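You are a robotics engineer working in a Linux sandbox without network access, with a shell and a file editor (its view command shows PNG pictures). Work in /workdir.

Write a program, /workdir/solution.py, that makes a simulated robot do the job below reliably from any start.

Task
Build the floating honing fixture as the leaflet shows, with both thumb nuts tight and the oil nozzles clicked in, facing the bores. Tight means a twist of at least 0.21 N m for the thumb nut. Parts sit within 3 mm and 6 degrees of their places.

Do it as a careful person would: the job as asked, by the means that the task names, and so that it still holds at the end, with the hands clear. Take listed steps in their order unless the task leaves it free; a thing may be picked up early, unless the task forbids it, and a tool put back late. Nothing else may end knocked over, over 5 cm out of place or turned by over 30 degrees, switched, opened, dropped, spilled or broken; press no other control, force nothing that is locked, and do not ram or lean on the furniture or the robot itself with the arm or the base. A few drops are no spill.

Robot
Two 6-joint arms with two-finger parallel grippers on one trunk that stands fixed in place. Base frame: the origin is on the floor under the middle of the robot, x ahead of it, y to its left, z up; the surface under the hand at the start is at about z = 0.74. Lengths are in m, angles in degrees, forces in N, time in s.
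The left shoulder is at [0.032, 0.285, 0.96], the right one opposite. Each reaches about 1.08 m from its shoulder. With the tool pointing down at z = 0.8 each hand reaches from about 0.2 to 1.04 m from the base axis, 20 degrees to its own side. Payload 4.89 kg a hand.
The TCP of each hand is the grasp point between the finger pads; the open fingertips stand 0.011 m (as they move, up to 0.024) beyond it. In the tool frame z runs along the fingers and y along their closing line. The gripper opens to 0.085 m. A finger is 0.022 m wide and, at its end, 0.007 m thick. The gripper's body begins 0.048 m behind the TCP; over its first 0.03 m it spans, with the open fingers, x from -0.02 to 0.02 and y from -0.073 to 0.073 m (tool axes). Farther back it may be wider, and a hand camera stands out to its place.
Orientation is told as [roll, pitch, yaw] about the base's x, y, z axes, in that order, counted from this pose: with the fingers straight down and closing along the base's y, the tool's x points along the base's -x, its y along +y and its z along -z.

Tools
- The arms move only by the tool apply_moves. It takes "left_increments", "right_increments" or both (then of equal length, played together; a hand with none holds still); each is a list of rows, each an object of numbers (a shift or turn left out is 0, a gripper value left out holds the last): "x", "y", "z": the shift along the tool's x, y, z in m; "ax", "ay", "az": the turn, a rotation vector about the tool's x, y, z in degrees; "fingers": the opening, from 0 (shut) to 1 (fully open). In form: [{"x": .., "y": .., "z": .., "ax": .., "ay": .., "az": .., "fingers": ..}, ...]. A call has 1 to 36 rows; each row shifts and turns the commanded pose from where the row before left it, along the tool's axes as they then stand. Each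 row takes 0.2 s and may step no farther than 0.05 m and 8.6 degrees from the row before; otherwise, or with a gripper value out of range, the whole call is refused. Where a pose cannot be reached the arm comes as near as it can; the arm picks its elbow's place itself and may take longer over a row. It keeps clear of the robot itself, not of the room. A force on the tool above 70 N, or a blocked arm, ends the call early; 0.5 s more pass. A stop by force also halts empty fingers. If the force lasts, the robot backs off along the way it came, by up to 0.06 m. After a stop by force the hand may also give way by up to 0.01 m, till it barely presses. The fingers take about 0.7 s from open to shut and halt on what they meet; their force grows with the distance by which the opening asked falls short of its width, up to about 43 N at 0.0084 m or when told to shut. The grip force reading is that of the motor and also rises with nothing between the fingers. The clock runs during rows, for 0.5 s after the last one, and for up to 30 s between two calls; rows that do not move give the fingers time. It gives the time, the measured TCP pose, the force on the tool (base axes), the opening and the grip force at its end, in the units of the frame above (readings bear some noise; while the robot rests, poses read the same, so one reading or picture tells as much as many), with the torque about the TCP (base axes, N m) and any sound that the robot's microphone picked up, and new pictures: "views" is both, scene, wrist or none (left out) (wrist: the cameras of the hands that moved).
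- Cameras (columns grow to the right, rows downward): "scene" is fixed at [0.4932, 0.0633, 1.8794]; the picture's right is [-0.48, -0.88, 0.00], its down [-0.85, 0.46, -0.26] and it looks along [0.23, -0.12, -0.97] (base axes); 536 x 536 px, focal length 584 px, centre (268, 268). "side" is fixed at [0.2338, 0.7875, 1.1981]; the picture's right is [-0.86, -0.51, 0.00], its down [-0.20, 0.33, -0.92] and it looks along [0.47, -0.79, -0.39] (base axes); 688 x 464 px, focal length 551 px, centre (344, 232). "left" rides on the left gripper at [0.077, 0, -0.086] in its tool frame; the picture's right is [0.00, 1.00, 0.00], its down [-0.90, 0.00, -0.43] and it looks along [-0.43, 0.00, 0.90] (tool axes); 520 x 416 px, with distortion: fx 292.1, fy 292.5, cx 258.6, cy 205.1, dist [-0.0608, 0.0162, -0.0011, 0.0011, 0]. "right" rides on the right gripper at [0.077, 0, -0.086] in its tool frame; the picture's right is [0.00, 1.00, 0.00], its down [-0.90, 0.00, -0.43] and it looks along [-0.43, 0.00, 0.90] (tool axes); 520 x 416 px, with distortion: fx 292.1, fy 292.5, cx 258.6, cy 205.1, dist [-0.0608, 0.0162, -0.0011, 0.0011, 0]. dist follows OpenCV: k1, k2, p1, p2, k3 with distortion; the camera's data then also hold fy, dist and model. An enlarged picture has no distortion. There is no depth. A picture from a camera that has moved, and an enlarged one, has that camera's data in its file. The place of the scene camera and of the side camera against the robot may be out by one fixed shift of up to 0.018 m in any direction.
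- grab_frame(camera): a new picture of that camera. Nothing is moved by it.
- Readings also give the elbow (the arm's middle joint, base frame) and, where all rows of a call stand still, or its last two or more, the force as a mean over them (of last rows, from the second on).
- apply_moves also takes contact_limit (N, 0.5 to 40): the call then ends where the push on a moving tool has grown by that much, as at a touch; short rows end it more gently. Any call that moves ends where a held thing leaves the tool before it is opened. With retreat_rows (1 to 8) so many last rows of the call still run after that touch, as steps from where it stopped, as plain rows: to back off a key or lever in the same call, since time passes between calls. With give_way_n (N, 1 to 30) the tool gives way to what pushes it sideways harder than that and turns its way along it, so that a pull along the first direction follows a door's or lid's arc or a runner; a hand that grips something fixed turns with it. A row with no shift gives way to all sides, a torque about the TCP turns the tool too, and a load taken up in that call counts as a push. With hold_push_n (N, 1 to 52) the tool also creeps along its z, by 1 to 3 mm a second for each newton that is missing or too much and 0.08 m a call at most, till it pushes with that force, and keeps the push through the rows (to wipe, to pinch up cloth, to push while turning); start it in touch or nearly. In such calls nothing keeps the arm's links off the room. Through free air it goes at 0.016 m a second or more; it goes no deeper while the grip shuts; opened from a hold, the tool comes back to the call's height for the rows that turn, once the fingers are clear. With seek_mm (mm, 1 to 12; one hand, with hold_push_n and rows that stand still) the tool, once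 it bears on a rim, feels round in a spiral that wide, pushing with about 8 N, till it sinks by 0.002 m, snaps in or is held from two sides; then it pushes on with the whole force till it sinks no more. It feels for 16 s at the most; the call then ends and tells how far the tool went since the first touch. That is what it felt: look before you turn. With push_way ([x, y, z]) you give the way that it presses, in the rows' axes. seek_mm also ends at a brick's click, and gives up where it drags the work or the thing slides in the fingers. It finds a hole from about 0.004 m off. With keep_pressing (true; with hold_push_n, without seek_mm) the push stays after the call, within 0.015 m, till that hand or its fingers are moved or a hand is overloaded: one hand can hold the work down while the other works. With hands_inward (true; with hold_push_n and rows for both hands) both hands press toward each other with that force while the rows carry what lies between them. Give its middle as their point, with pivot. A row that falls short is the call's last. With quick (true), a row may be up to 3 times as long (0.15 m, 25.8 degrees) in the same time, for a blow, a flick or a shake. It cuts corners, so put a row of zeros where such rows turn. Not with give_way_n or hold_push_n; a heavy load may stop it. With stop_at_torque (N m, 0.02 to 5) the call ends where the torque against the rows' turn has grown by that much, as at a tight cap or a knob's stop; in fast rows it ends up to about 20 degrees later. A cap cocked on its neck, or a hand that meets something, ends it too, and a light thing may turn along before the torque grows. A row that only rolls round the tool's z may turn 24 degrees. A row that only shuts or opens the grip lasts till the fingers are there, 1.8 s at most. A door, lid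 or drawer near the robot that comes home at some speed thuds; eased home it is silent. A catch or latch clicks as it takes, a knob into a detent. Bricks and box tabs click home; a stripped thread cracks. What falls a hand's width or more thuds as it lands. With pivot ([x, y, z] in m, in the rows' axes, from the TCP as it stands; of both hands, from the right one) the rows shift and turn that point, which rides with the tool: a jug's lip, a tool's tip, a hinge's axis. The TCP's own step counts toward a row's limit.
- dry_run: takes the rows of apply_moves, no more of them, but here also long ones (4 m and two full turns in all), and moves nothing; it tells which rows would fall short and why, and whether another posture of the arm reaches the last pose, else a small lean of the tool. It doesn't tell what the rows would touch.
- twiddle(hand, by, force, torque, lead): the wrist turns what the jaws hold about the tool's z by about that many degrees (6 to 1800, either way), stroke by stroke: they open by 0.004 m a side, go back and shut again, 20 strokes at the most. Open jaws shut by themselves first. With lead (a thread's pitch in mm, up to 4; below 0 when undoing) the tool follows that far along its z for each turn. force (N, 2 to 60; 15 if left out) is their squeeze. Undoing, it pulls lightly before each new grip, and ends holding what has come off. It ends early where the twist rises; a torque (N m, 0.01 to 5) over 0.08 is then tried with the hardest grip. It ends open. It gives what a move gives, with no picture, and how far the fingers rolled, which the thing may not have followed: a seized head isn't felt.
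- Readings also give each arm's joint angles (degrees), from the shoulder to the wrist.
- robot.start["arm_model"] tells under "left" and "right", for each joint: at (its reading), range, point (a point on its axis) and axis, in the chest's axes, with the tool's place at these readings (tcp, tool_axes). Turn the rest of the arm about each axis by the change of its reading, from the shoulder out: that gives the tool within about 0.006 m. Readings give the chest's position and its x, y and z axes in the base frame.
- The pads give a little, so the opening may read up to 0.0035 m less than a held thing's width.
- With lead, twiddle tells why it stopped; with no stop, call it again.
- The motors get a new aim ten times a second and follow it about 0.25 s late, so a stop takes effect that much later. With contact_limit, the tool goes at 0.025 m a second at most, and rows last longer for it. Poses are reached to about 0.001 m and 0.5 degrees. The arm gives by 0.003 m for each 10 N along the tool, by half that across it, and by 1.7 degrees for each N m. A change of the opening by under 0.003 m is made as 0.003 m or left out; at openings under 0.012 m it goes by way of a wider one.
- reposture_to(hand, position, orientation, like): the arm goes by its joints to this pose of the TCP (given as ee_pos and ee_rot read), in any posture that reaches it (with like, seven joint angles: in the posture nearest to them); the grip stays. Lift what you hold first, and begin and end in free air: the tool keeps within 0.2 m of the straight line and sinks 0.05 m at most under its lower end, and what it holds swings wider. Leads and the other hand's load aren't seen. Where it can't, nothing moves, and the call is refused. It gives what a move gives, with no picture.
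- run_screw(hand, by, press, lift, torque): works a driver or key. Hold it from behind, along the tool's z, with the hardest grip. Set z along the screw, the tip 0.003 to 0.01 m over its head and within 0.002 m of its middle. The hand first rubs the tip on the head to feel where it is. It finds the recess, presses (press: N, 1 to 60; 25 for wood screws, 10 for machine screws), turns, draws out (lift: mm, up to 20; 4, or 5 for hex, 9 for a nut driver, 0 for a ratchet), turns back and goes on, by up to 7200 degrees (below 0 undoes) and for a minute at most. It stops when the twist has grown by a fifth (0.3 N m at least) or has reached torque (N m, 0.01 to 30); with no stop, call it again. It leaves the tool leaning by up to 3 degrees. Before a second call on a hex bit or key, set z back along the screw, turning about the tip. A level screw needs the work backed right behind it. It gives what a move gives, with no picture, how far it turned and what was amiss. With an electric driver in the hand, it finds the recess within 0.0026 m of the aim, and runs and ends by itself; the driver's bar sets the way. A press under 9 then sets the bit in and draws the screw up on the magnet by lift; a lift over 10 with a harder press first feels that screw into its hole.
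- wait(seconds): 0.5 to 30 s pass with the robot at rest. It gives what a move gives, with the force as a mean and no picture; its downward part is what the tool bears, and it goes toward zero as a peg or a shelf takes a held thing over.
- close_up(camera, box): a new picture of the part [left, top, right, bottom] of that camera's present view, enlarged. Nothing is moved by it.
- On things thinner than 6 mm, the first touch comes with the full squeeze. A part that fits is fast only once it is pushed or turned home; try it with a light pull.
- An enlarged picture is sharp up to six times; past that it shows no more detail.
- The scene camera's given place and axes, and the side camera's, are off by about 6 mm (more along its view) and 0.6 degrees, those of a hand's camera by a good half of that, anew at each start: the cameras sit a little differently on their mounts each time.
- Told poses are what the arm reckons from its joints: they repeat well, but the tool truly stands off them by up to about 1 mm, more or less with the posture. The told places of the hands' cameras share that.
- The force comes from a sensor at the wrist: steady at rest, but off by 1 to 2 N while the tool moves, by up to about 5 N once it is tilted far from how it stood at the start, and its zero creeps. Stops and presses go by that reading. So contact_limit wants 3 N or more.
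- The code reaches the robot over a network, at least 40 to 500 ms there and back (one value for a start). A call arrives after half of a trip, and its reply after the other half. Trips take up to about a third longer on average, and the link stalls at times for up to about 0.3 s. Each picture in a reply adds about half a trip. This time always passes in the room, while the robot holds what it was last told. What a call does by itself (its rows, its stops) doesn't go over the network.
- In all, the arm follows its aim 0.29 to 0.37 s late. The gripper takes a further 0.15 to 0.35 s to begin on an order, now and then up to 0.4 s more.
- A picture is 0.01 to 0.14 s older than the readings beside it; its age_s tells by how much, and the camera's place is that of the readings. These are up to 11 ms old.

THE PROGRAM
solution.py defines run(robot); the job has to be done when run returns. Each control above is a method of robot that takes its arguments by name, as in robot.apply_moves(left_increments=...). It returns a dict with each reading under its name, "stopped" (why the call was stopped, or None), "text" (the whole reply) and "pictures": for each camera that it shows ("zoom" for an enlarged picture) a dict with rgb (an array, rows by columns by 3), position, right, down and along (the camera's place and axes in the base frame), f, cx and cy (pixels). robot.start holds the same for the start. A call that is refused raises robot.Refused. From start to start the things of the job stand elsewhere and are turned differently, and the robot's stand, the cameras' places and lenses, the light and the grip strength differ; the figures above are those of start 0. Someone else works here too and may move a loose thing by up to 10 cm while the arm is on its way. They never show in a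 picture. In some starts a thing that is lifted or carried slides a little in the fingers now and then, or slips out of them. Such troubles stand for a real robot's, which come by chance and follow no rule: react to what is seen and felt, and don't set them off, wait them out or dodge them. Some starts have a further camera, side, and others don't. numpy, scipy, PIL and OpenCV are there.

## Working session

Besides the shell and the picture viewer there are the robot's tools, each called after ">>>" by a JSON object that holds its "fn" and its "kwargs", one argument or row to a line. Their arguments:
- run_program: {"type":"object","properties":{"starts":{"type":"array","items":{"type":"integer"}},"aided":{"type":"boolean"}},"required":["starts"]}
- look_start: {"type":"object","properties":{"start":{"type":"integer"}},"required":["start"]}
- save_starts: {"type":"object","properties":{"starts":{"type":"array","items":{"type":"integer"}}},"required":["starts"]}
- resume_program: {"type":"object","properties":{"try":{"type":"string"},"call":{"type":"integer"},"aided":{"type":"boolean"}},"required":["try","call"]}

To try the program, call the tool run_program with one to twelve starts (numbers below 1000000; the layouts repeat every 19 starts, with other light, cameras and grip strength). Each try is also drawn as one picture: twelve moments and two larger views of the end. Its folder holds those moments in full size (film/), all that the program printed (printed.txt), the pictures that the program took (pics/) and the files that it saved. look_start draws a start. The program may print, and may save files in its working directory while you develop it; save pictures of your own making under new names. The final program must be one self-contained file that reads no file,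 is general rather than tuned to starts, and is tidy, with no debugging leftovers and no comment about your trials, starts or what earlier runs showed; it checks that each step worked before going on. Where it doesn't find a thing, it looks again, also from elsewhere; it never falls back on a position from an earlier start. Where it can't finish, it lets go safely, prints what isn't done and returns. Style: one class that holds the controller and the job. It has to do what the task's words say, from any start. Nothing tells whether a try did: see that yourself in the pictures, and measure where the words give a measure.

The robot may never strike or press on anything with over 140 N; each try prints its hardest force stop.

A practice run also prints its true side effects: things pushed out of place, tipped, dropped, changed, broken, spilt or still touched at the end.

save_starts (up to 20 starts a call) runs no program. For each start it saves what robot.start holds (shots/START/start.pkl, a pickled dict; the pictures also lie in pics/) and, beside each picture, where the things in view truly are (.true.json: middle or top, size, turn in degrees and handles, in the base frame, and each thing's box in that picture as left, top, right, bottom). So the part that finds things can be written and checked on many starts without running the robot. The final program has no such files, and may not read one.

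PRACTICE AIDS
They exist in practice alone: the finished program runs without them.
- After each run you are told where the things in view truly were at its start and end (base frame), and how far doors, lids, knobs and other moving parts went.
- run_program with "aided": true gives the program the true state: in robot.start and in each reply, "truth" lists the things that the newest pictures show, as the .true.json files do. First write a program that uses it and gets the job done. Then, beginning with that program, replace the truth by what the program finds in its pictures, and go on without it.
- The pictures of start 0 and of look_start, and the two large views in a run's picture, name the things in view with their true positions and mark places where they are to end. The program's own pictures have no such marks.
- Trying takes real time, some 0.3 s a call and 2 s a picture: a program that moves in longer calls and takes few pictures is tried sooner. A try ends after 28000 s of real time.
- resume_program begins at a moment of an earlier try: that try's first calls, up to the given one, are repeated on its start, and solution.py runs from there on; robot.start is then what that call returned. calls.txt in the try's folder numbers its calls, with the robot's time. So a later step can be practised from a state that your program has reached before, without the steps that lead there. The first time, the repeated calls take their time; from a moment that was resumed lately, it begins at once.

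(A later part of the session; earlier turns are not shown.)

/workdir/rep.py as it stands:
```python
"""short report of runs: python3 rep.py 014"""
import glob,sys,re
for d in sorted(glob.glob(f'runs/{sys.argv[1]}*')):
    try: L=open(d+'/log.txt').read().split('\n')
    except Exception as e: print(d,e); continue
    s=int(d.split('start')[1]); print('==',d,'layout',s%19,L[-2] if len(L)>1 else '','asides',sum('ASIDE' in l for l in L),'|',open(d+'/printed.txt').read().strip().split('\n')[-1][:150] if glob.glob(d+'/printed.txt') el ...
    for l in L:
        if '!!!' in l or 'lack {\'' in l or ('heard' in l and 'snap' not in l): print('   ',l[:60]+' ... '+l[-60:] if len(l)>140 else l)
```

>>> {"fn": "run_program", "kwargs": {
  "starts": [201,202,203,204,205,206,207,208,209,210,211,213]
}}

```text
start 201: the program ran to its end; ended at 1172 s after 443 calls; force stops 0; side effects: none; picture: runs/026_start201/film.png
truly, at the start (base frame, m): bronze guide sleeve middle [0.842, 0.305, 0.749], turned -71.0 degrees; brass float ring middle [0.815, 0.227, 0.748], turned 8.0 degrees; black nest middle [0.714, 0.38, 0.749], turned 94.0 degrees; raw bushing middle [0.69, -0.042, 0.75], turned -124.0 degrees; spacer sleeve middle [0.74, -0.36, 0.761], turned 50.0 degrees; bronze guide sleeve middle [0.908, 0.121, 0.749], turned -2.0 degrees; brass float ring middle [0.62, 0.115, 0.748], turned 180.0 degrees; black nest middle [0.87, 0.44, 0.749], turned 144.0 degrees; raw bushing middle [0.631, -0.367, 0.75], turned 65.0 degrees; spacer sleeve middle [1.007, -0.153, 0.761], turned -177.0 degrees; blue clamp bridge middle [0.654, 0.135, 0.756], turned -8.0 degrees; thumb nut middle [0.995, -0.089, 0.75], turned -148.0 degrees; oil nozzle middle [0.799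, -0.241, 0.745], turned -43.0 degrees; thumb nut middle [0.887, -0.466, 0.75], turned 46.0 degrees; oil nozzle middle [0.911, -0.103, 0.745], turned -4.0 degrees
truly, at the end (base frame, m): bronze guide sleeve middle [0.81, 0.037, 0.757], turned -130.0 degrees; brass float ring middle [0.81, 0.037, 0.768], turned 90.0 degrees; black nest middle [0.81, 0.037, 0.781], turned -180.0 degrees; raw bushing middle [0.81, 0.037, 0.792], turned -124.0 degrees; spacer sleeve middle [0.811, -0.092, 0.781], turned 50.0 degrees; bronze guide sleeve middle [0.81, -0.037, 0.757], turned -47.0 degrees; brass float ring middle [0.81, -0.037, 0.768], turned 90.0 degrees; black nest middle [0.81, -0.037, 0.781], turned -180.0 degrees; raw bushing middle [0.81, -0.037, 0.792], turned 65.0 degrees; spacer sleeve middle [0.809, 0.092, 0.781], turned -149.0 degrees; blue clamp bridge middle [0.81, 0.0, 0.809], turned 90.0 degrees; thumb nut middle [0.81, 0.092, 0.825], turned -137.0 degrees; oil nozzle middle [0.848, 0.037, 0.796], turned -91.0 degrees; thumb nut middle [0.81, -0.092, 0.825], turned 40.0 degrees; oil nozzle middle [0.849, -0.037, 0.797], turned -90.0 degrees
The fixture is built.

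start 202: the program ran to its end; ended at 1243 s after 490 calls; force stops 0; side effects: none; picture: runs/026_start202/film.png
truly, at the start (base frame, m): bronze guide sleeve middle [0.802, 0.421, 0.749], turned 131.0 degrees; brass float ring middle [0.733, 0.115, 0.748], turned 130.0 degrees; black nest middle [0.641, 0.098, 0.749], turned 45.0 degrees; raw bushing middle [0.908, -0.074, 0.75], turned 76.0 degrees; spacer sleeve middle [0.74, -0.202, 0.761], turned 73.0 degrees; bronze guide sleeve middle [0.822, 0.29, 0.749], turned -135.0 degrees; brass float ring middle [0.922, 0.047, 0.748], turned 122.0 degrees; black nest middle [0.697, 0.377, 0.749], turned 155.0 degrees; raw bushing middle [0.627, -0.047, 0.75], turned 108.0 degrees; spacer sleeve middle [0.884, -0.295, 0.761], turned -91.0 degrees; blue clamp bridge middle [0.987, 0.426, 0.756], turned -156.0 degrees; thumb nut middle [1.055, -0.237, 0.75], turned 96.0 degrees; oil nozzle middle [0.722, 0.044, 0.745], turned 172.0 degrees; thumb nut middle [0.734, -0.088, 0.75], turned -136.0 degrees; oil nozzle middle [0.989, -0.042, 0.745], turned 121.0 degrees
truly, at the end (base frame, m): bronze guide sleeve middle [0.81, 0.013, 0.757], turned 176.0 degrees; brass float ring middle [0.81, 0.086, 0.768], turned 90.0 degrees; black nest middle [0.809, 0.087, 0.781], turned 0.0 degrees; raw bushing middle [0.81, 0.013, 0.792], turned 77.0 degrees; spacer sleeve middle [0.81, -0.041, 0.781], turned 74.0 degrees; bronze guide sleeve middle [0.81, 0.087, 0.757], turned 165.0 degrees; brass float ring middle [0.81, 0.013, 0.768], turned 90.0 degrees; black nest middle [0.81, 0.013, 0.781], turned -180.0 degrees; raw bushing middle [0.81, 0.087, 0.792], turned 108.0 degrees; spacer sleeve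 middle [0.811, 0.142, 0.781], turned -106.0 degrees; blue clamp bridge middle [0.81, 0.05, 0.809], turned -90.0 degrees; thumb nut middle [0.81, -0.042, 0.825], turned 155.0 degrees; oil nozzle middle [0.849, 0.087, 0.796], turned -90.0 degrees; thumb nut middle [0.81, 0.142, 0.825], turned -156.0 degrees; oil nozzle middle [0.848, 0.013, 0.796], turned -90.0 degrees
Mishap: the right hand has missed the bushing.
The fixture is built.

start 203: the program ran to its end; ended at 1330 s after 487 calls; force stops 1, the hardest at 70 N; side effects: none; picture: runs/026_start203/film.png
truly, at the start (base frame, m): bronze guide sleeve middle [0.724, -0.105, 0.749], turned 29.0 degrees; brass float ring middle [0.934, 0.004, 0.748], turned -65.0 degrees; black nest middle [0.626, 0.283, 0.749], turned 72.0 degrees; raw bushing middle [0.712, -0.403, 0.75], turned -54.0 degrees; spacer sleeve middle [0.845, -0.53, 0.761], turned 102.0 degrees; bronze guide sleeve middle [0.97, -0.116, 0.749], turned 154.0 degrees; brass float ring middle [0.826, 0.406, 0.748], turned 146.0 degrees; black nest middle [0.766, 0.096, 0.749], turned 55.0 degrees; raw bushing middle [0.869, -0.47, 0.75], turned 31.0 degrees; spacer sleeve middle [0.89, -0.211, 0.761], turned -146.0 degrees; blue clamp bridge middle [0.967, 0.124, 0.762], turned -90.0 degrees; thumb nut middle [0.786, -0.546, 0.75], turned 70.0 degrees; oil nozzle middle [0.632, -0.209, 0.745], turned -104.0 degrees; thumb nut middle [0.81, -0.336, 0.75], turned 116.0 degrees; oil nozzle middle [0.949, -0.232, 0.745], turned 14.0 degrees
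truly, at the end (base frame, m): bronze guide sleeve middle [0.81, -0.137, 0.757], turned 74.0 degrees; brass float ring middle [0.81, -0.137, 0.768], turned -90.0 degrees; black nest middle [0.808, -0.063, 0.781], turned 0.0 degrees; raw bushing middle [0.808, -0.063, 0.792], turned -53.0 degrees; spacer sleeve middle [0.81, -0.193, 0.781], turned 71.0 degrees; bronze guide sleeve middle [0.81, -0.063, 0.757], turned -161.0 degrees; brass float ring middle [0.81, -0.063, 0.768], turned 90.0 degrees; black nest middle [0.809, -0.137, 0.781], turned 0.0 degrees; raw bushing middle [0.809, -0.137, 0.792], turned 31.0 degrees; spacer sleeve middle [0.81, -0.008, 0.781], turned -146.0 degrees; blue clamp bridge middle [0.81, -0.1, 0.809], turned -90.0 degrees; thumb nut middle [0.81, -0.008, 0.825], turned 60.0 degrees; oil nozzle middle [0.849, -0.137, 0.796], turned -91.0 degrees; thumb nut middle [0.81, -0.192, 0.825], turned 115.0 degrees; oil nozzle middle [0.85, -0.064, 0.796], turned -89.0 degrees
Mishap: the right hand has missed the thumb nut.
The fixture is built.

start 204: the program ran to its end; ended at 1235 s after 462 calls; force stops 0; side effects: none; picture: runs/026_start204/film.png
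truly, at the start (base frame, m): bronze guide sleeve middle [0.687, 0.477, 0.749], turned -61.0 degrees; brass float ring middle [0.662, 0.331, 0.748], turned 34.0 degrees; black nest middle [0.691, 0.124, 0.749], turned 81.0 degrees; raw bushing middle [0.981, 0.035, 0.75], turned -166.0 degrees; spacer sleeve middle [0.876, -0.222, 0.761], turned -153.0 degrees; bronze guide sleeve middle [0.907, 0.058, 0.749], turned -68.0 degrees; brass float ring middle [0.922, 0.13, 0.748], turned 169.0 degrees; black nest middle [1.015, 0.225, 0.749], turned 177.0 degrees; raw bushing middle [0.715, 0.008, 0.75], turned 66.0 degrees; spacer sleeve middle [0.82, -0.164, 0.761], turned -159.0 degrees; blue clamp bridge middle [0.914, 0.411, 0.746], turned -13.0 degrees; thumb nut middle [0.986, -0.11, 0.75], turned -121.0 degrees; oil nozzle middle [0.711, -0.087, 0.745], turned 156.0 degrees; thumb nut middle [0.697, -0.249, 0.75], turned 152.0 degrees; oil nozzle middle [0.947, -0.447, 0.745], turned -100.0 degrees
truly, at the end (base frame, m): bronze guide sleeve middle [0.81, 0.037, 0.757], turned -16.0 degrees; brass float ring middle [0.81, 0.036, 0.768], turned -90.0 degrees; black nest middle [0.81, 0.036, 0.781], turned 180.0 degrees; raw bushing middle [0.81, -0.037, 0.792], turned 163.0 degrees; spacer sleeve middle [0.811, 0.092, 0.781], turned -152.0 degrees; bronze guide sleeve middle [0.81, -0.037, 0.757], turned -114.0 degrees; brass float ring middle [0.81, -0.037, 0.768], turned 90.0 degrees; black nest middle [0.81, -0.037, 0.781], turned -180.0 degrees; raw bushing middle [0.81, 0.036, 0.792], turned 66.0 degrees; spacer sleeve middle [0.81, -0.092, 0.781], turned -129.0 degrees; blue clamp bridge middle [0.81, 0.0, 0.809], turned -90.0 degrees; thumb nut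 middle [0.81, 0.092, 0.825], turned -129.0 degrees; oil nozzle middle [0.849, 0.037, 0.796], turned -91.0 degrees; thumb nut middle [0.81, -0.092, 0.825], turned 144.0 degrees; oil nozzle middle [0.849, -0.037, 0.796], turned -90.0 degrees
The fixture is built.

start 205: the program ran to its end; ended at 1265 s after 477 calls; force stops 0; side effects: none; picture: runs/026_start205/film.png
truly, at the start (base frame, m): bronze guide sleeve middle [0.747, 0.165, 0.749], turned 6.0 degrees; brass float ring middle [0.916, -0.009, 0.748], turned 147.0 degrees; black nest middle [0.665, 0.038, 0.749], turned 106.0 degrees; raw bushing middle [0.857, -0.167, 0.75], turned 100.0 degrees; spacer sleeve middle [0.712, -0.304, 0.761], turned 167.0 degrees; bronze guide sleeve middle [0.753, 0.478, 0.749], turned -60.0 degrees; brass float ring middle [0.808, 0.288, 0.748], turned -18.0 degrees; black nest middle [0.697, 0.35, 0.749], turned -173.0 degrees; raw bushing middle [0.758, -0.218, 0.75], turned 80.0 degrees; spacer sleeve middle [0.779, -0.287, 0.761], turned 47.0 degrees; blue clamp bridge middle [0.783, 0.407, 0.752], turned -102.0 degrees; thumb nut middle [0.684, -0.044, 0.75], turned -79.0 degrees; oil nozzle middle [0.738, 0.011, 0.754], turned 164.0 degrees; thumb nut middle [0.707, -0.114, 0.75], turned 179.0 degrees; oil nozzle middle [0.848, -0.432, 0.745], turned 84.0 degrees
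truly, at the end (base frame, m): bronze guide sleeve middle [0.81, 0.037, 0.757], turned -39.0 degrees; brass float ring middle [0.81, -0.037, 0.768], turned 90.0 degrees; black nest middle [0.81, -0.037, 0.781], turned -1.0 degrees; raw bushing middle [0.811, 0.038, 0.792], turned 99.0 degrees; spacer sleeve middle [0.81, 0.092, 0.781], turned 77.0 degrees; bronze guide sleeve middle [0.81, -0.037, 0.757], turned -105.0 degrees; brass float ring middle [0.81, 0.037, 0.768], turned -90.0 degrees; black nest middle [0.81, 0.037, 0.781], turned -180.0 degrees; raw bushing middle [0.81, -0.037, 0.792], turned 81.0 degrees; spacer sleeve middle [0.81, -0.092, 0.781], turned 47.0 degrees; blue clamp bridge middle [0.809, 0.0, 0.809], turned -90.0 degrees; thumb nut middle [0.81, 0.092, 0.825], turned -95.0 degrees; oil nozzle middle [0.848, 0.037, 0.796], turned -90.0 degrees; thumb nut middle [0.81, -0.092, 0.825], turned 172.0 degrees; oil nozzle middle [0.849, -0.037, 0.796], turned -90.0 degrees
Mishap: the right hand has missed the bushing.
The fixture is built.

start 206: the program ran to its end; ended at 1576 s after 565 calls; force stops 0; side effects: none; picture: runs/026_start206/film.png
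truly, at the start (base frame, m): bronze guide sleeve middle [0.575, 0.322, 0.749], turned -151.0 degrees; brass float ring middle [0.901, 0.427, 0.748], turned 16.0 degrees; black nest middle [0.604, 0.234, 0.749], turned -89.0 degrees; raw bushing middle [0.824, -0.314, 0.75], turned -82.0 degrees; spacer sleeve middle [0.889, -0.45, 0.761], turned 93.0 degrees; bronze guide sleeve middle [0.688, 0.071, 0.749], turned 18.0 degrees; brass float ring middle [0.796, 0.211, 0.748], turned 114.0 degrees; black nest middle [1.012, 0.385, 0.749], turned -120.0 degrees; raw bushing middle [0.754, -0.185, 0.75], turned -102.0 degrees; spacer sleeve middle [0.996, -0.363, 0.761], turned 42.0 degrees; blue clamp bridge middle [0.9, 0.196, 0.746], turned 102.0 degrees; thumb nut middle [0.715, -0.367, 0.75], turned -48.0 degrees; oil nozzle middle [0.939, -0.098, 0.745], turned 16.0 degrees; thumb nut middle [0.856, -0.154, 0.75], turned -53.0 degrees; oil nozzle middle [0.983, -0.306, 0.745], turned 128.0 degrees
truly, at the end (base frame, m): bronze guide sleeve middle [0.81, -0.037, 0.757], turned -94.0 degrees; brass float ring middle [0.81, -0.038, 0.768], turned -90.0 degrees; black nest middle [0.81, 0.037, 0.781], turned 0.0 degrees; raw bushing middle [0.81, -0.037, 0.792], turned -82.0 degrees; spacer sleeve middle [0.81, -0.092, 0.781], turned 63.0 degrees; bronze guide sleeve middle [0.81, 0.037, 0.757], turned -25.0 degrees; brass float ring middle [0.81, 0.037, 0.768], turned 90.0 degrees; black nest middle [0.809, -0.038, 0.781], turned 180.0 degrees; raw bushing middle [0.81, 0.037, 0.792], turned -102.0 degrees; spacer sleeve middle [0.81, 0.092, 0.781], turned 83.0 degrees; blue clamp bridge middle [0.809, -0.001, 0.809], turned 90.0 degrees; thumb nut middle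 [0.81, -0.092, 0.825], turned -44.0 degrees; oil nozzle middle [0.849, -0.037, 0.796], turned -89.0 degrees; thumb nut middle [0.81, 0.092, 0.825], turned -61.0 degrees; oil nozzle middle [0.85, 0.037, 0.796], turned -91.0 degrees
Mishap: the guide sleeve has slipped out of the left hand.
Mishap: the guide sleeve has slipped out of the left hand.
Mishap: the nozzle has slipped out of the left hand.
The fixture is built.

start 207: the program ran to its end; ended at 1332 s after 505 calls; force stops 0; side effects: none; picture: runs/026_start207/film.png
truly, at the start (base frame, m): bronze guide sleeve middle [0.945, 0.295, 0.749], turned 86.0 degrees; brass float ring middle [0.864, 0.073, 0.748], turned 80.0 degrees; black nest middle [0.865, 0.369, 0.749], turned 58.0 degrees; raw bushing middle [0.753, -0.015, 0.75], turned -7.0 degrees; spacer sleeve middle [0.845, -0.36, 0.761], turned 84.0 degrees; bronze guide sleeve middle [1.058, 0.339, 0.749], turned 123.0 degrees; brass float ring middle [0.701, 0.079, 0.748], turned -145.0 degrees; black nest middle [0.92, 0.167, 0.749], turned 120.0 degrees; raw bushing middle [0.973, -0.104, 0.75], turned -88.0 degrees; spacer sleeve middle [0.931, -0.518, 0.761], turned 128.0 degrees; blue clamp bridge middle [1.102, 0.216, 0.746], turned -61.0 degrees; thumb nut middle [0.762, -0.267, 0.75], turned 143.0 degrees; oil nozzle middle [0.663, -0.305, 0.745], turned 10.0 degrees; thumb nut middle [0.861, -0.445, 0.75], turned 109.0 degrees; oil nozzle middle [0.695, -0.096, 0.745], turned 130.0 degrees
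truly, at the end (base frame, m): bronze guide sleeve middle [0.86, -0.137, 0.757], turned 115.0 degrees; brass float ring middle [0.86, -0.063, 0.768], turned 90.0 degrees; black nest middle [0.86, -0.136, 0.781], turned 0.0 degrees; raw bushing middle [0.86, -0.137, 0.792], turned -7.0 degrees; spacer sleeve middle [0.86, -0.191, 0.781], turned 128.0 degrees; bronze guide sleeve middle [0.86, -0.063, 0.757], turned 92.0 degrees; brass float ring middle [0.86, -0.136, 0.768], turned -90.0 degrees; black nest middle [0.86, -0.063, 0.781], turned -180.0 degrees; raw bushing middle [0.86, -0.063, 0.792], turned -88.0 degrees; spacer sleeve middle [0.86, -0.008, 0.781], turned 144.0 degrees; blue clamp bridge middle [0.859, -0.1, 0.809], turned -90.0 degrees; thumb nut middle [0.86, -0.192, 0.825], turned 136.0 degrees; oil nozzle middle [0.899, -0.063, 0.796], turned -91.0 degrees; thumb nut middle [0.86, -0.008, 0.825], turned 115.0 degrees; oil nozzle middle [0.899, -0.137, 0.796], turned -90.0 degrees
The fixture is built.

start 208: the program ran to its end; ended at 1406 s after 610 calls; force stops 0; side effects: none; picture: runs/026_start208/film.png
truly, at the start (base frame, m): bronze guide sleeve middle [0.688, 0.193, 0.749], turned 85.0 degrees; brass float ring middle [0.982, -0.058, 0.748], turned 89.0 degrees; black nest middle [0.898, 0.37, 0.749], turned 100.0 degrees; raw bushing middle [1.007, -0.332, 0.75], turned -76.0 degrees; spacer sleeve middle [0.769, 0.086, 0.761], turned -53.0 degrees; bronze guide sleeve middle [0.744, 0.021, 0.749], turned 95.0 degrees; brass float ring middle [0.903, 0.154, 0.748], turned -146.0 degrees; black nest middle [0.659, 0.341, 0.749], turned -119.0 degrees; raw bushing middle [0.889, -0.351, 0.75],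 turned 108.0 degrees; spacer sleeve middle [0.895, -0.122, 0.761], turned -157.0 degrees; blue clamp bridge middle [0.913, 0.143, 0.762], turned -32.0 degrees; thumb nut middle [0.743, -0.113, 0.75], turned 70.0 degrees; oil nozzle middle [0.676, -0.218, 0.745], turned 81.0 degrees; thumb nut middle [0.671, -0.372, 0.75], turned -41.0 degrees; oil nozzle middle [0.945, -0.445, 0.745], turned 117.0 degrees
truly, at the end (base frame, m): bronze guide sleeve middle [0.81, -0.013, 0.757], turned 23.0 degrees; brass float ring middle [0.81, -0.087, 0.768], turned 90.0 degrees; black nest middle [0.81, -0.087, 0.781], turned 0.0 degrees; raw bushing middle [0.81, -0.012, 0.792], turned -76.0 degrees; spacer sleeve middle [0.81, 0.041, 0.781], turned -82.0 degrees; bronze guide sleeve middle [0.81, -0.087, 0.757], turned 155.0 degrees; brass float ring middle [0.81, -0.013, 0.768], turned -90.0 degrees; black nest middle [0.81, -0.013, 0.781], turned -180.0 degrees; raw bushing middle [0.81, -0.087, 0.792], turned 108.0 degrees; spacer sleeve middle [0.81, -0.143, 0.781], turned -38.0 degrees; blue clamp bridge middle [0.811, -0.049, 0.809], turned -90.0 degrees; thumb nut middle [0.81, 0.042, 0.825], turned 64.0 degrees; oil nozzle middle [0.849, -0.087, 0.796], turned -90.0 degrees; thumb nut middle [0.81, -0.142, 0.825], turned -50.0 degrees; oil nozzle middle [0.849, -0.013, 0.796], turned -90.0 degrees
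Mishap: the left hand has missed the guide sleeve.
Mishap: the nest has slipped out of the left hand.
Mishap: the spacer has slipped out of the right hand.
Mishap: the nozzle has slipped out of the right hand.
Mishap: the nozzle has slipped out of the right hand.
The fixture is built.

start 209: the program ran to its end; ended at 1182 s after 452 calls; force stops 0; side effects: none; picture: runs/026_start209/film.png
truly, at the start (base frame, m): bronze guide sleeve middle [0.854, 0.096, 0.749], turned -132.0 degrees; brass float ring middle [0.663, 0.122, 0.748], turned -61.0 degrees; black nest middle [0.627, 0.392, 0.749], turned -46.0 degrees; raw bushing middle [0.69, -0.112, 0.75], turned 105.0 degrees; spacer sleeve middle [0.624, -0.235, 0.761], turned 49.0 degrees; bronze guide sleeve middle [1.057, 0.23, 0.749], turned 77.0 degrees; brass float ring middle [0.868, 0.218, 0.748], turned -90.0 degrees; black nest middle [0.949, -0.029, 0.749], turned -132.0 degrees; raw bushing middle [0.913, -0.116, 0.75], turned -87.0 degrees; spacer sleeve middle [0.659, -0.417, 0.761], turned -121.0 degrees; blue clamp bridge middle [0.894, 0.303, 0.756], turned 176.0 degrees; thumb nut middle [0.845, -0.211, 0.75], turned -140.0 degrees; oil nozzle middle [0.704, -0.305, 0.745], turned 70.0 degrees; thumb nut middle [0.879, -0.36, 0.75], turned 1.0 degrees; oil nozzle middle [0.958, -0.201, 0.745], turned 71.0 degrees
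truly, at the end (base frame, m): bronze guide sleeve middle [0.81, -0.013, 0.757], turned -131.0 degrees; brass float ring middle [0.81, -0.087, 0.768], turned -90.0 degrees; black nest middle [0.81, -0.013, 0.781], turned 0.0 degrees; raw bushing middle [0.81, -0.087, 0.792], turned 106.0 degrees; spacer sleeve middle [0.809, 0.042, 0.781], turned 49.0 degrees; bronze guide sleeve middle [0.81, -0.086, 0.757], turned 47.0 degrees; brass float ring middle [0.81, -0.013, 0.768], turned -90.0 degrees; black nest middle [0.81, -0.087, 0.781], turned 180.0 degrees; raw bushing middle [0.81, -0.013, 0.792], turned -87.0 degrees; spacer sleeve middle [0.81, -0.142, 0.781], turned -151.0 degrees; blue clamp bridge middle [0.81, -0.049, 0.809], turned 90.0 degrees; thumb nut middle [0.81, 0.042, 0.825], turned -145.0 degrees; oil nozzle middle [0.849, -0.013, 0.796], turned -90.0 degrees; thumb nut middle [0.81, -0.142, 0.825], turned -4.0 degrees; oil nozzle middle [0.849, -0.086, 0.796], turned -91.0 degrees
The fixture is built.

start 210: the program ran to its end; ended at 1205 s after 455 calls; force stops 0; side effects: none; picture: runs/026_start210/film.png
truly, at the start (base frame, m): bronze guide sleeve middle [0.701, 0.05, 0.749], turned 12.0 degrees; brass float ring middle [0.647, 0.158, 0.748], turned 60.0 degrees; black nest middle [0.693, 0.36, 0.749], turned -175.0 degrees; raw bushing middle [0.942, -0.101, 0.75], turned -26.0 degrees; spacer sleeve middle [1.006, -0.157, 0.761], turned 155.0 degrees; bronze guide sleeve middle [0.709, -0.033, 0.749], turned -77.0 degrees; brass float ring middle [0.901, 0.145, 0.748], turned -96.0 degrees; black nest middle [0.841, 0.374, 0.749], turned -101.0 degrees; raw bushing middle [0.788, -0.2, 0.75],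 turned -177.0 degrees; spacer sleeve middle [0.818, -0.491, 0.761], turned 164.0 degrees; blue clamp bridge middle [0.954, 0.346, 0.756], turned -73.0 degrees; thumb nut middle [0.637, -0.301, 0.75], turned 119.0 degrees; oil nozzle middle [0.84, -0.28, 0.745], turned 77.0 degrees; thumb nut middle [0.742, -0.445, 0.75], turned 70.0 degrees; oil nozzle middle [0.921, 0.003, 0.745], turned 116.0 degrees
truly, at the end (base frame, m): bronze guide sleeve middle [0.81, -0.087, 0.757], turned 86.0 degrees; brass float ring middle [0.81, -0.086, 0.768], turned 90.0 degrees; black nest middle [0.81, -0.087, 0.781], turned -180.0 degrees; raw bushing middle [0.811, -0.013, 0.792], turned 4.0 degrees; spacer sleeve middle [0.81, 0.043, 0.781], turned -175.0 degrees; bronze guide sleeve middle [0.81, -0.012, 0.757], turned -32.0 degrees; brass float ring middle [0.81, -0.013, 0.768], turned -90.0 degrees; black nest middle [0.81, -0.013, 0.781], turned 0.0 degrees; raw bushing middle [0.81, -0.087, 0.792], turned -176.0 degrees; spacer sleeve middle [0.81, -0.141, 0.781], turned 135.0 degrees; blue clamp bridge middle [0.809, -0.05, 0.809], turned -90.0 degrees; thumb nut middle [0.81, 0.042, 0.825], turned 100.0 degrees; oil nozzle middle [0.848, -0.013, 0.796], turned -89.0 degrees; thumb nut middle [0.81, -0.142, 0.825], turned 64.0 degrees; oil nozzle middle [0.848, -0.087, 0.796], turned -90.0 degrees
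Mishap: the guide sleeve cannot be put in as it is held.
The fixture is built.

start 211: the program ran to its end; ended at 1223 s after 506 calls; force stops 0; side effects: none; picture: runs/026_start211/film.png
truly, at the start (base frame, m): bronze guide sleeve middle [0.946, 0.173, 0.749], turned 140.0 degrees; brass float ring middle [0.808, 0.476, 0.748], turned 29.0 degrees; black nest middle [0.54, 0.326, 0.749], turned 102.0 degrees; raw bushing middle [0.706, 0.188, 0.75], turned 115.0 degrees; spacer sleeve middle [0.743, 0.034, 0.761], turned 145.0 degrees; bronze guide sleeve middle [0.7, 0.093, 0.749], turned 156.0 degrees; brass float ring middle [1.068, 0.369, 0.748], turned -21.0 degrees; black nest middle [0.859, 0.404, 0.749], turned 105.0 degrees; raw bushing middle [0.884, 0.292, 0.75], turned -168.0 degrees; spacer sleeve middle [0.918, -0.343, 0.761], turned -114.0 degrees; blue clamp bridge middle [0.77, 0.405, 0.755], turned -106.0 degrees; thumb nut middle [0.719, -0.261, 0.75], turned 19.0 degrees; oil nozzle middle [0.754, -0.132, 0.745], turned 146.0 degrees; thumb nut middle [0.848, -0.134, 0.75], turned -166.0 degrees; oil nozzle middle [0.639, -0.2, 0.745], turned -83.0 degrees
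truly, at the end (base frame, m): bronze guide sleeve middle [0.81, 0.063, 0.757], turned 126.0 degrees; brass float ring middle [0.81, 0.137, 0.768], turned -90.0 degrees; black nest middle [0.81, 0.137, 0.781], turned -180.0 degrees; raw bushing middle [0.81, 0.137, 0.792], turned 114.0 degrees; spacer sleeve middle [0.81, 0.192, 0.781], turned 116.0 degrees; bronze guide sleeve middle [0.81, 0.137, 0.757], turned 111.0 degrees; brass float ring middle [0.81, 0.063, 0.768], turned -90.0 degrees; black nest middle [0.81, 0.063, 0.781], turned -179.0 degrees; raw bushing middle [0.81, 0.063, 0.792], turned -170.0 degrees; spacer sleeve middle [0.81, 0.008, 0.781], turned -69.0 degrees; blue clamp bridge middle [0.811, 0.1, 0.809], turned -90.0 degrees; thumb nut middle [0.81, 0.008, 0.825], turned 20.0 degrees; oil nozzle middle [0.849, 0.137, 0.796], turned -91.0 degrees; thumb nut middle [0.81, 0.192, 0.825], turned -178.0 degrees; oil nozzle middle [0.849, 0.063, 0.796], turned -90.0 degrees
Mishap: the bushing has slipped out of the left hand.
Mishap: the spacer has slipped out of the left hand.
The fixture is built.

start 213: the program ran to its end; ended at 1330 s after 569 calls; force stops 0; side effects: none; picture: runs/026_start213/film.png
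truly, at the start (base frame, m): bronze guide sleeve middle [0.563, 0.272, 0.749], turned -30.0 degrees; brass float ring middle [0.734, 0.21, 0.748], turned 147.0 degrees; black nest middle [0.92, 0.215, 0.749], turned -79.0 degrees; raw bushing middle [0.64, 0.097, 0.75], turned 168.0 degrees; spacer sleeve middle [0.782, -0.209, 0.761], turned -29.0 degrees; bronze guide sleeve middle [0.905, 0.129, 0.749], turned 8.0 degrees; brass float ring middle [1.049, 0.34, 0.748], turned -100.0 degrees; black nest middle [0.76, 0.382, 0.749], turned 3.0 degrees; raw bushing middle [0.967, 0.06, 0.75], turned 159.0 degrees; spacer sleeve middle [0.668, -0.292, 0.761], turned 8.0 degrees; blue clamp bridge middle [0.867, 0.35, 0.746], turned 87.0 degrees; thumb nut middle [0.72, 0.045, 0.75], turned -167.0 degrees; oil nozzle middle [0.848, 0.146, 0.765], turned 118.0 degrees; thumb nut middle [0.77, -0.294, 0.75], turned 95.0 degrees; oil nozzle middle [0.975, -0.244, 0.749], turned -20.0 degrees
truly, at the end (base frame, m): bronze guide sleeve middle [0.81, 0.137, 0.757], turned -90.0 degrees; brass float ring middle [0.81, 0.137, 0.768], turned 90.0 degrees; black nest middle [0.81, 0.063, 0.781], turned 0.0 degrees; raw bushing middle [0.811, 0.137, 0.792], turned 169.0 degrees; spacer sleeve middle [0.811, 0.008, 0.781], turned 16.0 degrees; bronze guide sleeve middle [0.81, 0.063, 0.757], turned -38.0 degrees; brass float ring middle [0.81, 0.063, 0.768], turned -90.0 degrees; black nest middle [0.811, 0.137, 0.781], turned 0.0 degrees; raw bushing middle [0.81, 0.063, 0.792], turned 159.0 degrees; spacer sleeve middle [0.81, 0.192, 0.781], turned 8.0 degrees; blue clamp bridge middle [0.811, 0.1, 0.809], turned 90.0 degrees; thumb nut middle [0.81, 0.192, 0.825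], turned -171.0 degrees; oil nozzle middle [0.85, 0.137, 0.796], turned -90.0 degrees; thumb nut middle [0.81, 0.008, 0.825], turned 91.0 degrees; oil nozzle middle [0.849, 0.063, 0.796], turned -90.0 degrees
Mishap: the thumb nut has slipped out of the left hand.
Mishap: the nozzle has slipped out of the right hand.
Mishap: the nozzle has slipped out of the right hand.
The fixture is built.
```

```bash
cd /workdir; python3 rep.py 026 | cut -c1-170; grep -n "nest\|NEST\|bushing\|bridge\|!!!" runs/026_start203/log.txt | cut -c1-210
```

```text
== runs/026_start201 layout 11 [443 1172s] cpu 74 asides 3 | The fixture is built.
== runs/026_start202 layout 12 [490 1243s] cpu 80 asides 3 | The fixture is built.
    [220 398s] !!! the right hand has missed the bushing
== runs/026_start203 layout 13 [487 1330s] cpu 77 asides 2 | The fixture is built.
    [312 638s] !!! the right hand has missed the thumb nut
== runs/026_start204 layout 14 [462 1235s] cpu 74 asides 3 | The fixture is built.
== runs/026_start205 layout 15 [477 1265s] cpu 73 asides 1 | The fixture is built.
    [224 426s] !!! the right hand has missed the bushing
== runs/026_start206 layout 16 [565 1576s] cpu 100 asides 4 | The fixture is built.
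    [51 129s] !!! the guide sleeve has slipped out of the left hand
    [72 169s] !!! the guide sleeve has slipped out of the left hand
    [491 1414s] !!! the nozzle has slipped out of the left hand
== runs/026_start207 layout 17 [505 1332s] cpu 86 asides 6 | The fixture is built.
== runs/026_start208 layout 18 [610 1406s] cpu 112 asides 3 | The fixture is built.
    [42 86s] lack {'float ring': 1}
    [74 141s] !!! the left hand has missed the guide sleeve
    [86 150s] survey [('guide sleeve', 730, 269, 750, 1.0)] lack {'float ring': 1}
    [221 382s] !!! the nest has slipped out of the left hand
    [330 573s]   ~ apply_moves {} [0.8115, -0.1438, 0.9009] F [0 ... ng left the tool; the commanded pose is now the measured one
    [330 573s] !!! the spacer has slipped out of the right hand
    [491 1215s] !!! the nozzle has slipped out of the right hand
    [525 1263s] !!! the nozzle has slipped out of the right hand
== runs/026_start209 layout 0 [452 1182s] cpu 75 asides 2 | The fixture is built.
== runs/026_start210 layout 1 [455 1205s] cpu 78 asides 3 | The fixture is built.
    [62 113s] !!! the guide sleeve cannot be put in as it is held
== runs/026_start211 layout 2 [506 1223s] cpu 85 asides 3 | The fixture is built.
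    [42 84s] lack {'float ring': 1}
    [232 395s] !!! the bushing has slipped out of the left hand
    [278 459s] !!! the spacer has slipped out of the left hand
== runs/026_start213 layout 4 [569 1330s] cpu 88 asides 2 | The fixture is built.
    [309 538s] !!! the thumb nut has slipped out of the left hand
    [396 1029s] !!! the nozzle has slipped out of the right hand
    [438 1099s] !!! the nozzle has slipped out of the right hand
38:[116 240s] plan 17.4 left bridge (10, 0, 0) None False
39:[118 248s] inspect left bridge [965.9 124.9 756. ] tilt0.7 yaw0.1 moved [  0.1   2.1 -12.3] sup=0.80 col=0.99 sig=1.00 mer=0.79
40:[118 248s] plan 22.5 left bridge (20, np.float64(32.0), 0, -5) None False
41:[120 252s] inspect left bridge [966.  124.9 756.1] tilt0.5 yaw0.1 moved [0.1 0.  0.1] sup=0.84 col=0.99 sig=1.00 mer=0.83
42:[120 252s] plan 21.7 left bridge (20, np.float64(32.0), 0, -5) None False
43:[120 252s] GRASP left bridge (20, np.float64(32.0), 0, -5) cost 7.7 open 62
45:[132 277s] ASIDE bridge [649.3  79.  739.5] tilt0.0 yaw-0.1
59:[166 361s] inspect right nest [764.7  96.1 739.5] tilt0.0 yaw54.7 moved [ 1.  -1.1 -0.7] sup=0.87 col=0.99 sig=0.96 mer=0.86
60:[168 365s] inspect right nest [764.7  95.7 739.5] tilt0.0 yaw54.8 moved [-0.1 -0.4  0. ] sup=0.79 col=0.99 sig=0.96 mer=0.78
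61:[168 365s] GRASP right nest (0, 3, 135, 0) cost 0.6 open 68.0
63:[177 383s] hold nest shift [-0.1 -0.8 -0.5] [-0.4  0.3  0. ] sup=0.75 col=0.99 sig=0.94 mer=0.74
65:[180 390s] feel nest 0.7 F [-0.3, -0.2, 1.4]
66:[180 390s] IN nest off [-0.4 -0.2  0.7] cost 0.0 [ 809.1 -135.9  793.9] tilt0.6 yaw134.9 F [-0.3, -0.2, 1.4]
67:[184 394s] SEAT right nest [ 0.1 -0.2  0.4] tilt0.3 yaw0.4 sup=0.90 col=0.99 sig=0.96 mer=0.89
69:[186 400s] inspect right nest [625.2 282.3 739.5] tilt0.0 yaw71.8 moved [ 1.9 -2.6 -0.6] sup=0.87 col=0.99 sig=0.96 mer=0.86
70:[188 403s] inspect right nest [625.1 282.3 739.5] tilt0.0 yaw71.9 moved [-0.1 -0.   0. ] sup=0.81 col=0.99 sig=0.96 mer=0.80
71:[188 403s] GRASP right nest (0, 3, 135, 0) cost 1.6 open 68.0
73:[196 421s] hold nest shift [-0.7 -0.8 -0.4] [-0.1  0.4  0. ] sup=0.78 col=0.99 sig=0.94 mer=0.77
75:[201 429s] feel nest 0.6 F [1.5, 0.0, 4.4]
76:[201 429s] IN nest off [-0.   0.4  0.6] cost 0.0 [809.1 -62.3 794. ] tilt0.8 yaw135.2 F [1.5, 0.0, 4.4]
77:[206 435s] SEAT right nest [0.2 0.2 0.4] tilt0.3 yaw-0.1 sup=0.91 col=0.99 sig=0.96 mer=0.90
79:[208 441s] inspect right bushing [ 868.4 -470.6  739.5] tilt0.0 yaw-0.0 moved [ 0.4 -0.3 -0.6] sup=0.82 col=0.98 sig=1.00 mer=0.81
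80:[208 441s] GRASP right bushing (0, 9.8, 0, 0) cost 0.4 open 58.0
82:[216 458s] hold bushing shift [ 0.2 -0.8 -0.5] [-0.   0.3  0. ] sup=0.88 col=0.98 sig=0.98 mer=0.87
84:[221 466s] feel bushing 0.6 F [-0.3, -0.4, 6.1]
85:[221 466s] IN bushing off [ 0.6 -0.   0.6] cost 0.0 [ 809.2 -136.7  813.1] tilt0.3 yaw164.9 F [-0.3, -0.4, 6.1]
86:[226 473s] SEAT right bushing [0.1 0.5 1. ] tilt1.0 yaw-0.0 sup=0.91 col=0.98 sig=0.94 mer=0.89
88:[228 477s] inspect right bushing [ 711.  -403.1  739.5] tilt0.0 yaw0.0 moved [ 0.4  0.  -0.4] sup=0.80 col=0.98 sig=1.00 mer=0.79
89:[228 477s] GRASP right bushing (0, 9.8, 0, 0) cost 0.4 open 58.0
91:[236 493s] hold bushing shift [ 0.1 -1.3 -0.4] [0.  0.3 0. ] sup=0.90 col=0.98 sig=0.97 mer=0.89
93:[240 500s] feel bushing 0.4 F [0.1, 0.5, 6.9]
94:[240 500s] IN bushing off [0.5 0.1 0.4] cost 0.0 [809.7 -62.7 812.3] tilt0.4 yaw165.1 F [0.1, 0.5, 6.9]
95:[245 507s] SEAT right bushing [-0.   0.1  1. ] tilt1.0 yaw-0.0 sup=0.91 col=0.98 sig=0.94 mer=0.89
115:[287 592s] inspect right bridge [647.3  78.3 739.5] tilt0.0 yaw-0.5 moved [-2.  -0.7  0. ] sup=0.83 col=0.99 sig=0.96 mer=0.83
116:[287 592s] GRASP right bridge (0, 0, 0) cost 0.1 open 62
118:[295 606s] hold bridge shift [-0.1  0.6 -0.9] [ 0.   0.4 -0.1] sup=0.83 col=0.98 sig=0.74 mer=0.82
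120:[300 616s] feel bridge 1.0 F [-2.0, 0.9, 4.7]
121:[300 616s] IN bridge off [0.2 0.4 1. ] cost 0.1 [ 809.5 -101.   826.4] tilt0.5 yaw-90.0 F [-2.0, 0.9, 4.7]
122:[305 623s] SEAT right bridge [0.3 0.1 1.3] tilt0.6 yaw-0.0 sup=0.90 col=0.99 sig=0.95 mer=0.89
127:[312 638s] !!! the right hand has missed the thumb nut
130:[327 660s] NEST [(array([-1.6, -0. ,  0. ]), 0.71), (array([-4.6, -0.1, -0. ]), 0.32), (array([ 5. , -0.1, -0. ]), 0.3)] sup=0.71 col=0.00 sig=0.01 mer=0.21
131:[336 674s] NEST [(array([-4.1, -0. , -0. ]), 0.32), (array([-1.9, -0. , -0. ]), 0.67), (array([ 5.3, -0. ,  0. ]), 0.31)] sup=0.32 col=0.67 sig=0.11 mer=0.25
```

```bash
cd /workdir && grep -B9 -A6 "cannot be put in" runs/026_start210/log.txt | cut -c1-200; grep -h "NEST" runs/02[56]*/log.txt | cut -c1-200 | awk 'NR%2==0' | head -50
```

```text
[42 86s] CHECKPOINT 42
[45 92s] inspect right guide sleeve [700.1  50.4 740.1] tilt0.0 yaw0.0 moved [ 0.7 -0.2 -0.5] sup=0.95 col=0.96 sig=1.00 mer=0.93
[45 92s] GRASP right guide sleeve (0, 13.3, 0, 0) cost 1.1 open 51.0
[49 100s] closed 37.0 of 37.0 F [0.1, -0.1, 0.6] 30.5
[54 106s] hold guide sleeve shift [0.3 0.8 0.1] [-0.1  0.1  0. ] sup=0.97 col=0.96 sig=0.98 mer=0.94
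[55 106s] plate [0.5 0.1 0. ][0.  0.  0.1] sup=0.91 col=0.95 sig=0.56 mer=0.88
[59 112s] feel guide sleeve 5.5 F [0.1, -3.2, -0.6]
[61 113s] hold guide sleeve shift [-2.6  0.1 -0.9] [-0.3 -8.6 -0.4] sup=0.98 col=0.96 sig=1.00 mer=0.95
[62 113s] plate [0.3 0.  0. ][0.  0.  0.1] sup=0.91 col=0.96 sig=0.57 mer=0.88
[62 113s] !!! the guide sleeve cannot be put in as it is held
[69 128s] ASIDE guide sleeve [ 650.  -120.4  740.1] tilt0.0 yaw30.8
[80 134s] survey [] lack {}
[80 134s] CHECKPOINT 80
[82 145s] inspect right guide sleeve [ 650.1 -120.6  740.1] tilt0.0 yaw0.0 moved [ 0.1 -0.2  0. ] sup=0.96 col=0.96 sig=1.00 mer=0.94
[82 145s] GRASP right guide sleeve (0, 13.3, 0, 0) cost 1.1 open 51.0
[86 154s] closed 37.0 of 37.0 F [0.0, 0.2, 1.0] 31.2
[398 1055s] NEST [(array([-4. ,  0.1, -0.1]), 0.36), (array([3., 0., 0.]), 0.59), (array([ 5.9,  0. , -0. ]), 0.13)] sup=0.36 col=0.40 sig=0.13 mer=0.21
[213 449s] NEST [(array([0.4, 0.4, 0.4]), 0.92), (array([0.4, 0.4, 0.4]), 0.92), (array([-0.3,  0.4,  0.3]), 0.49)] sup=0.92 col=0.99 sig=0.96 mer=0.91
[230 406s] NEST [(array([0.3, 0.3, 0.4]), 0.61), (array([-0.5,  0.3,  0.1]), 0.35), (array([3.6, 0.2, 0.1]), 0.28)] sup=0.61 col=0.80 sig=0.96 mer=0.52
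[295 535s] NEST [(array([ 0.4, -0.3,  0.2]), 0.61), (array([-2.8, -0.1, -0.2]), 0.29), (array([ 4. , -0.1, -0.1]), 0.25)] sup=0.61 col=0.78 sig=0.96 mer=0.52
[367 628s] NEST [(array([ 5. , -0.1,  0.1]), 0.22), (array([-0.4, -0. ,  0. ]), 0.01), (array([-6.,  0.,  0.]), 0.0)] sup=0.22 col=0.33 sig=0.19 mer=0.12
[424 1224s] NEST [(array([-3.2,  0. , -0. ]), 0.32), (array([-0.3,  0. ,  0. ]), 0.73), (array([ 6.3, -0. ,  0. ]), 0.34)] sup=0.32 col=0.67 sig=0.11 mer=0.25
[204 412s] NEST [(array([ 0.4, -1.4,  0.3]), 0.9), (array([-1.7, -0. , -0.1]), 0.34), (array([3.4, 0. , 0.2]), 0.33)] sup=0.90 col=0.99 sig=0.96 mer=0.89
[340 693s] NEST [(array([ 4.1, -0. ,  0. ]), 0.65), (array([-3.5, -0. ,  0. ]), 0.23), (array([-1.3, -0. ,  0. ]), 0.32)] sup=0.65 col=0.00 sig=0.04 mer=0.19
[344 709s] NEST [(array([-0. ,  0.2,  0.5]), 0.59), (array([ 3.3, -0.1,  0. ]), 0.28), (array([-3.5, -0. , -0.2]), 0.27)] sup=0.59 col=0.78 sig=0.96 mer=0.50
[263 433s] NEST [(array([ 0.2, -0.6, -0. ]), 0.93), (array([ 2.4,  0.1, -0.2]), 0.36), (array([-2.1,  0.2, -0.1]), 0.36)] sup=0.93 col=0.99 sig=0.96 mer=0.92
[463 1138s] NEST [(array([ 5.3,  0. , -0. ]), 0.24), (array([-6.,  0.,  0.]), 0.0), (array([-1.,  0.,  0.]), 0.0)] sup=0.24 col=0.40 sig=0.19 mer=0.14
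[478 1260s] NEST [(array([ 4.8, -0.1, -0. ]), 0.31), (array([ 2.6, -0. , -0. ]), 0.61), (array([-4.9, -0.1, -0.1]), 0.28)] sup=0.31 col=0.50 sig=0.11 mer=0.20
[339 616s] NEST [(array([0.7, 0.2, 0.2]), 0.56), (array([-2.6, -0.1, -0.3]), 0.26), (array([ 4. ,  0.1, -0. ]), 0.26)] sup=0.56 col=0.80 sig=0.96 mer=0.48
[237 420s] NEST [(array([-0.2, -0.2,  0. ]), 0.89), (array([-2.5,  0.3,  0. ]), 0.32), (array([2.9, 0.3, 0. ]), 0.3)] sup=0.89 col=0.99 sig=0.96 mer=0.88
[336 674s] NEST [(array([-4.1, -0. , -0. ]), 0.32), (array([-1.9, -0. , -0. ]), 0.67), (array([ 5.3, -0. ,  0. ]), 0.31)] sup=0.32 col=0.67 sig=0.11 mer=0.25
[252 474s] NEST [(array([-0.1,  0.8,  0.4]), 0.58), (array([3.1, 0.4, 0.1]), 0.26), (array([-3.2,  0.1,  0.1]), 0.25)] sup=0.58 col=0.81 sig=0.96 mer=0.50
[235 399s] NEST [(array([ 0.5, -0.2,  0.2]), 0.91), (array([ 0.5, -0.2,  0.2]), 0.91), (array([-2.8, -0.1, -0.3]), 0.3)] sup=0.91 col=0.99 sig=0.96 mer=0.90
[347 598s] NEST [(array([-0.3,  0.2,  0.2]), 0.6), (array([ 3.1,  0.1, -0.1]), 0.28), (array([-3.6,  0.2, -0.2]), 0.27)] sup=0.60 col=0.78 sig=0.96 mer=0.51
[540 1280s] NEST [(array([6.2, 0.1, 0. ]), 0.26), (array([4., 0., 0.]), 0.39), (array([-0.6, -0. , -0. ]), 0.0)] sup=0.26 col=0.40 sig=0.15 mer=0.15
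[250 416s] NEST [(array([ 0.8, -1.2,  0.9]), 0.91), (array([-1.2, -0.1, -0.1]), 0.36), (array([ 3.8,  0.2, -0.1]), 0.32)] sup=0.91 col=0.99 sig=0.96 mer=0.90
[295 479s] NEST [(array([-0.2, -0.9,  0.7]), 0.78), (array([ 3.4, -0.2, -0.2]), 0.33), (array([-3.5, -0.2,  0. ]), 0.31)] sup=0.78 col=0.94 sig=0.60 mer=0.75
[333 570s] NEST [(array([ 5.2,  0.1, -0. ]), 0.29), (array([-11.1,  -0.1,   0. ]), 0.16), (array([-1.4,  0. , -0. ]), 0.0)] sup=0.29 col=0.40 sig=0.17 mer=0.17
[421 1061s] NEST [(array([ 5.4, -0.1,  0.1]), 0.27), (array([-11.4,  -0. ,   0. ]), 0.15), (array([-4.9,  0. , -0. ]), 0.0)] sup=0.27 col=0.40 sig=0.16 mer=0.16
[463 1130s] NEST [(array([ 5.4, -0.1,  0.1]), 0.29), (array([ 3.2, -0.1,  0. ]), 0.29), (array([-5., -0.,  0.]), 0.01)] sup=0.29 col=0.40 sig=0.17 mer=0.17
```

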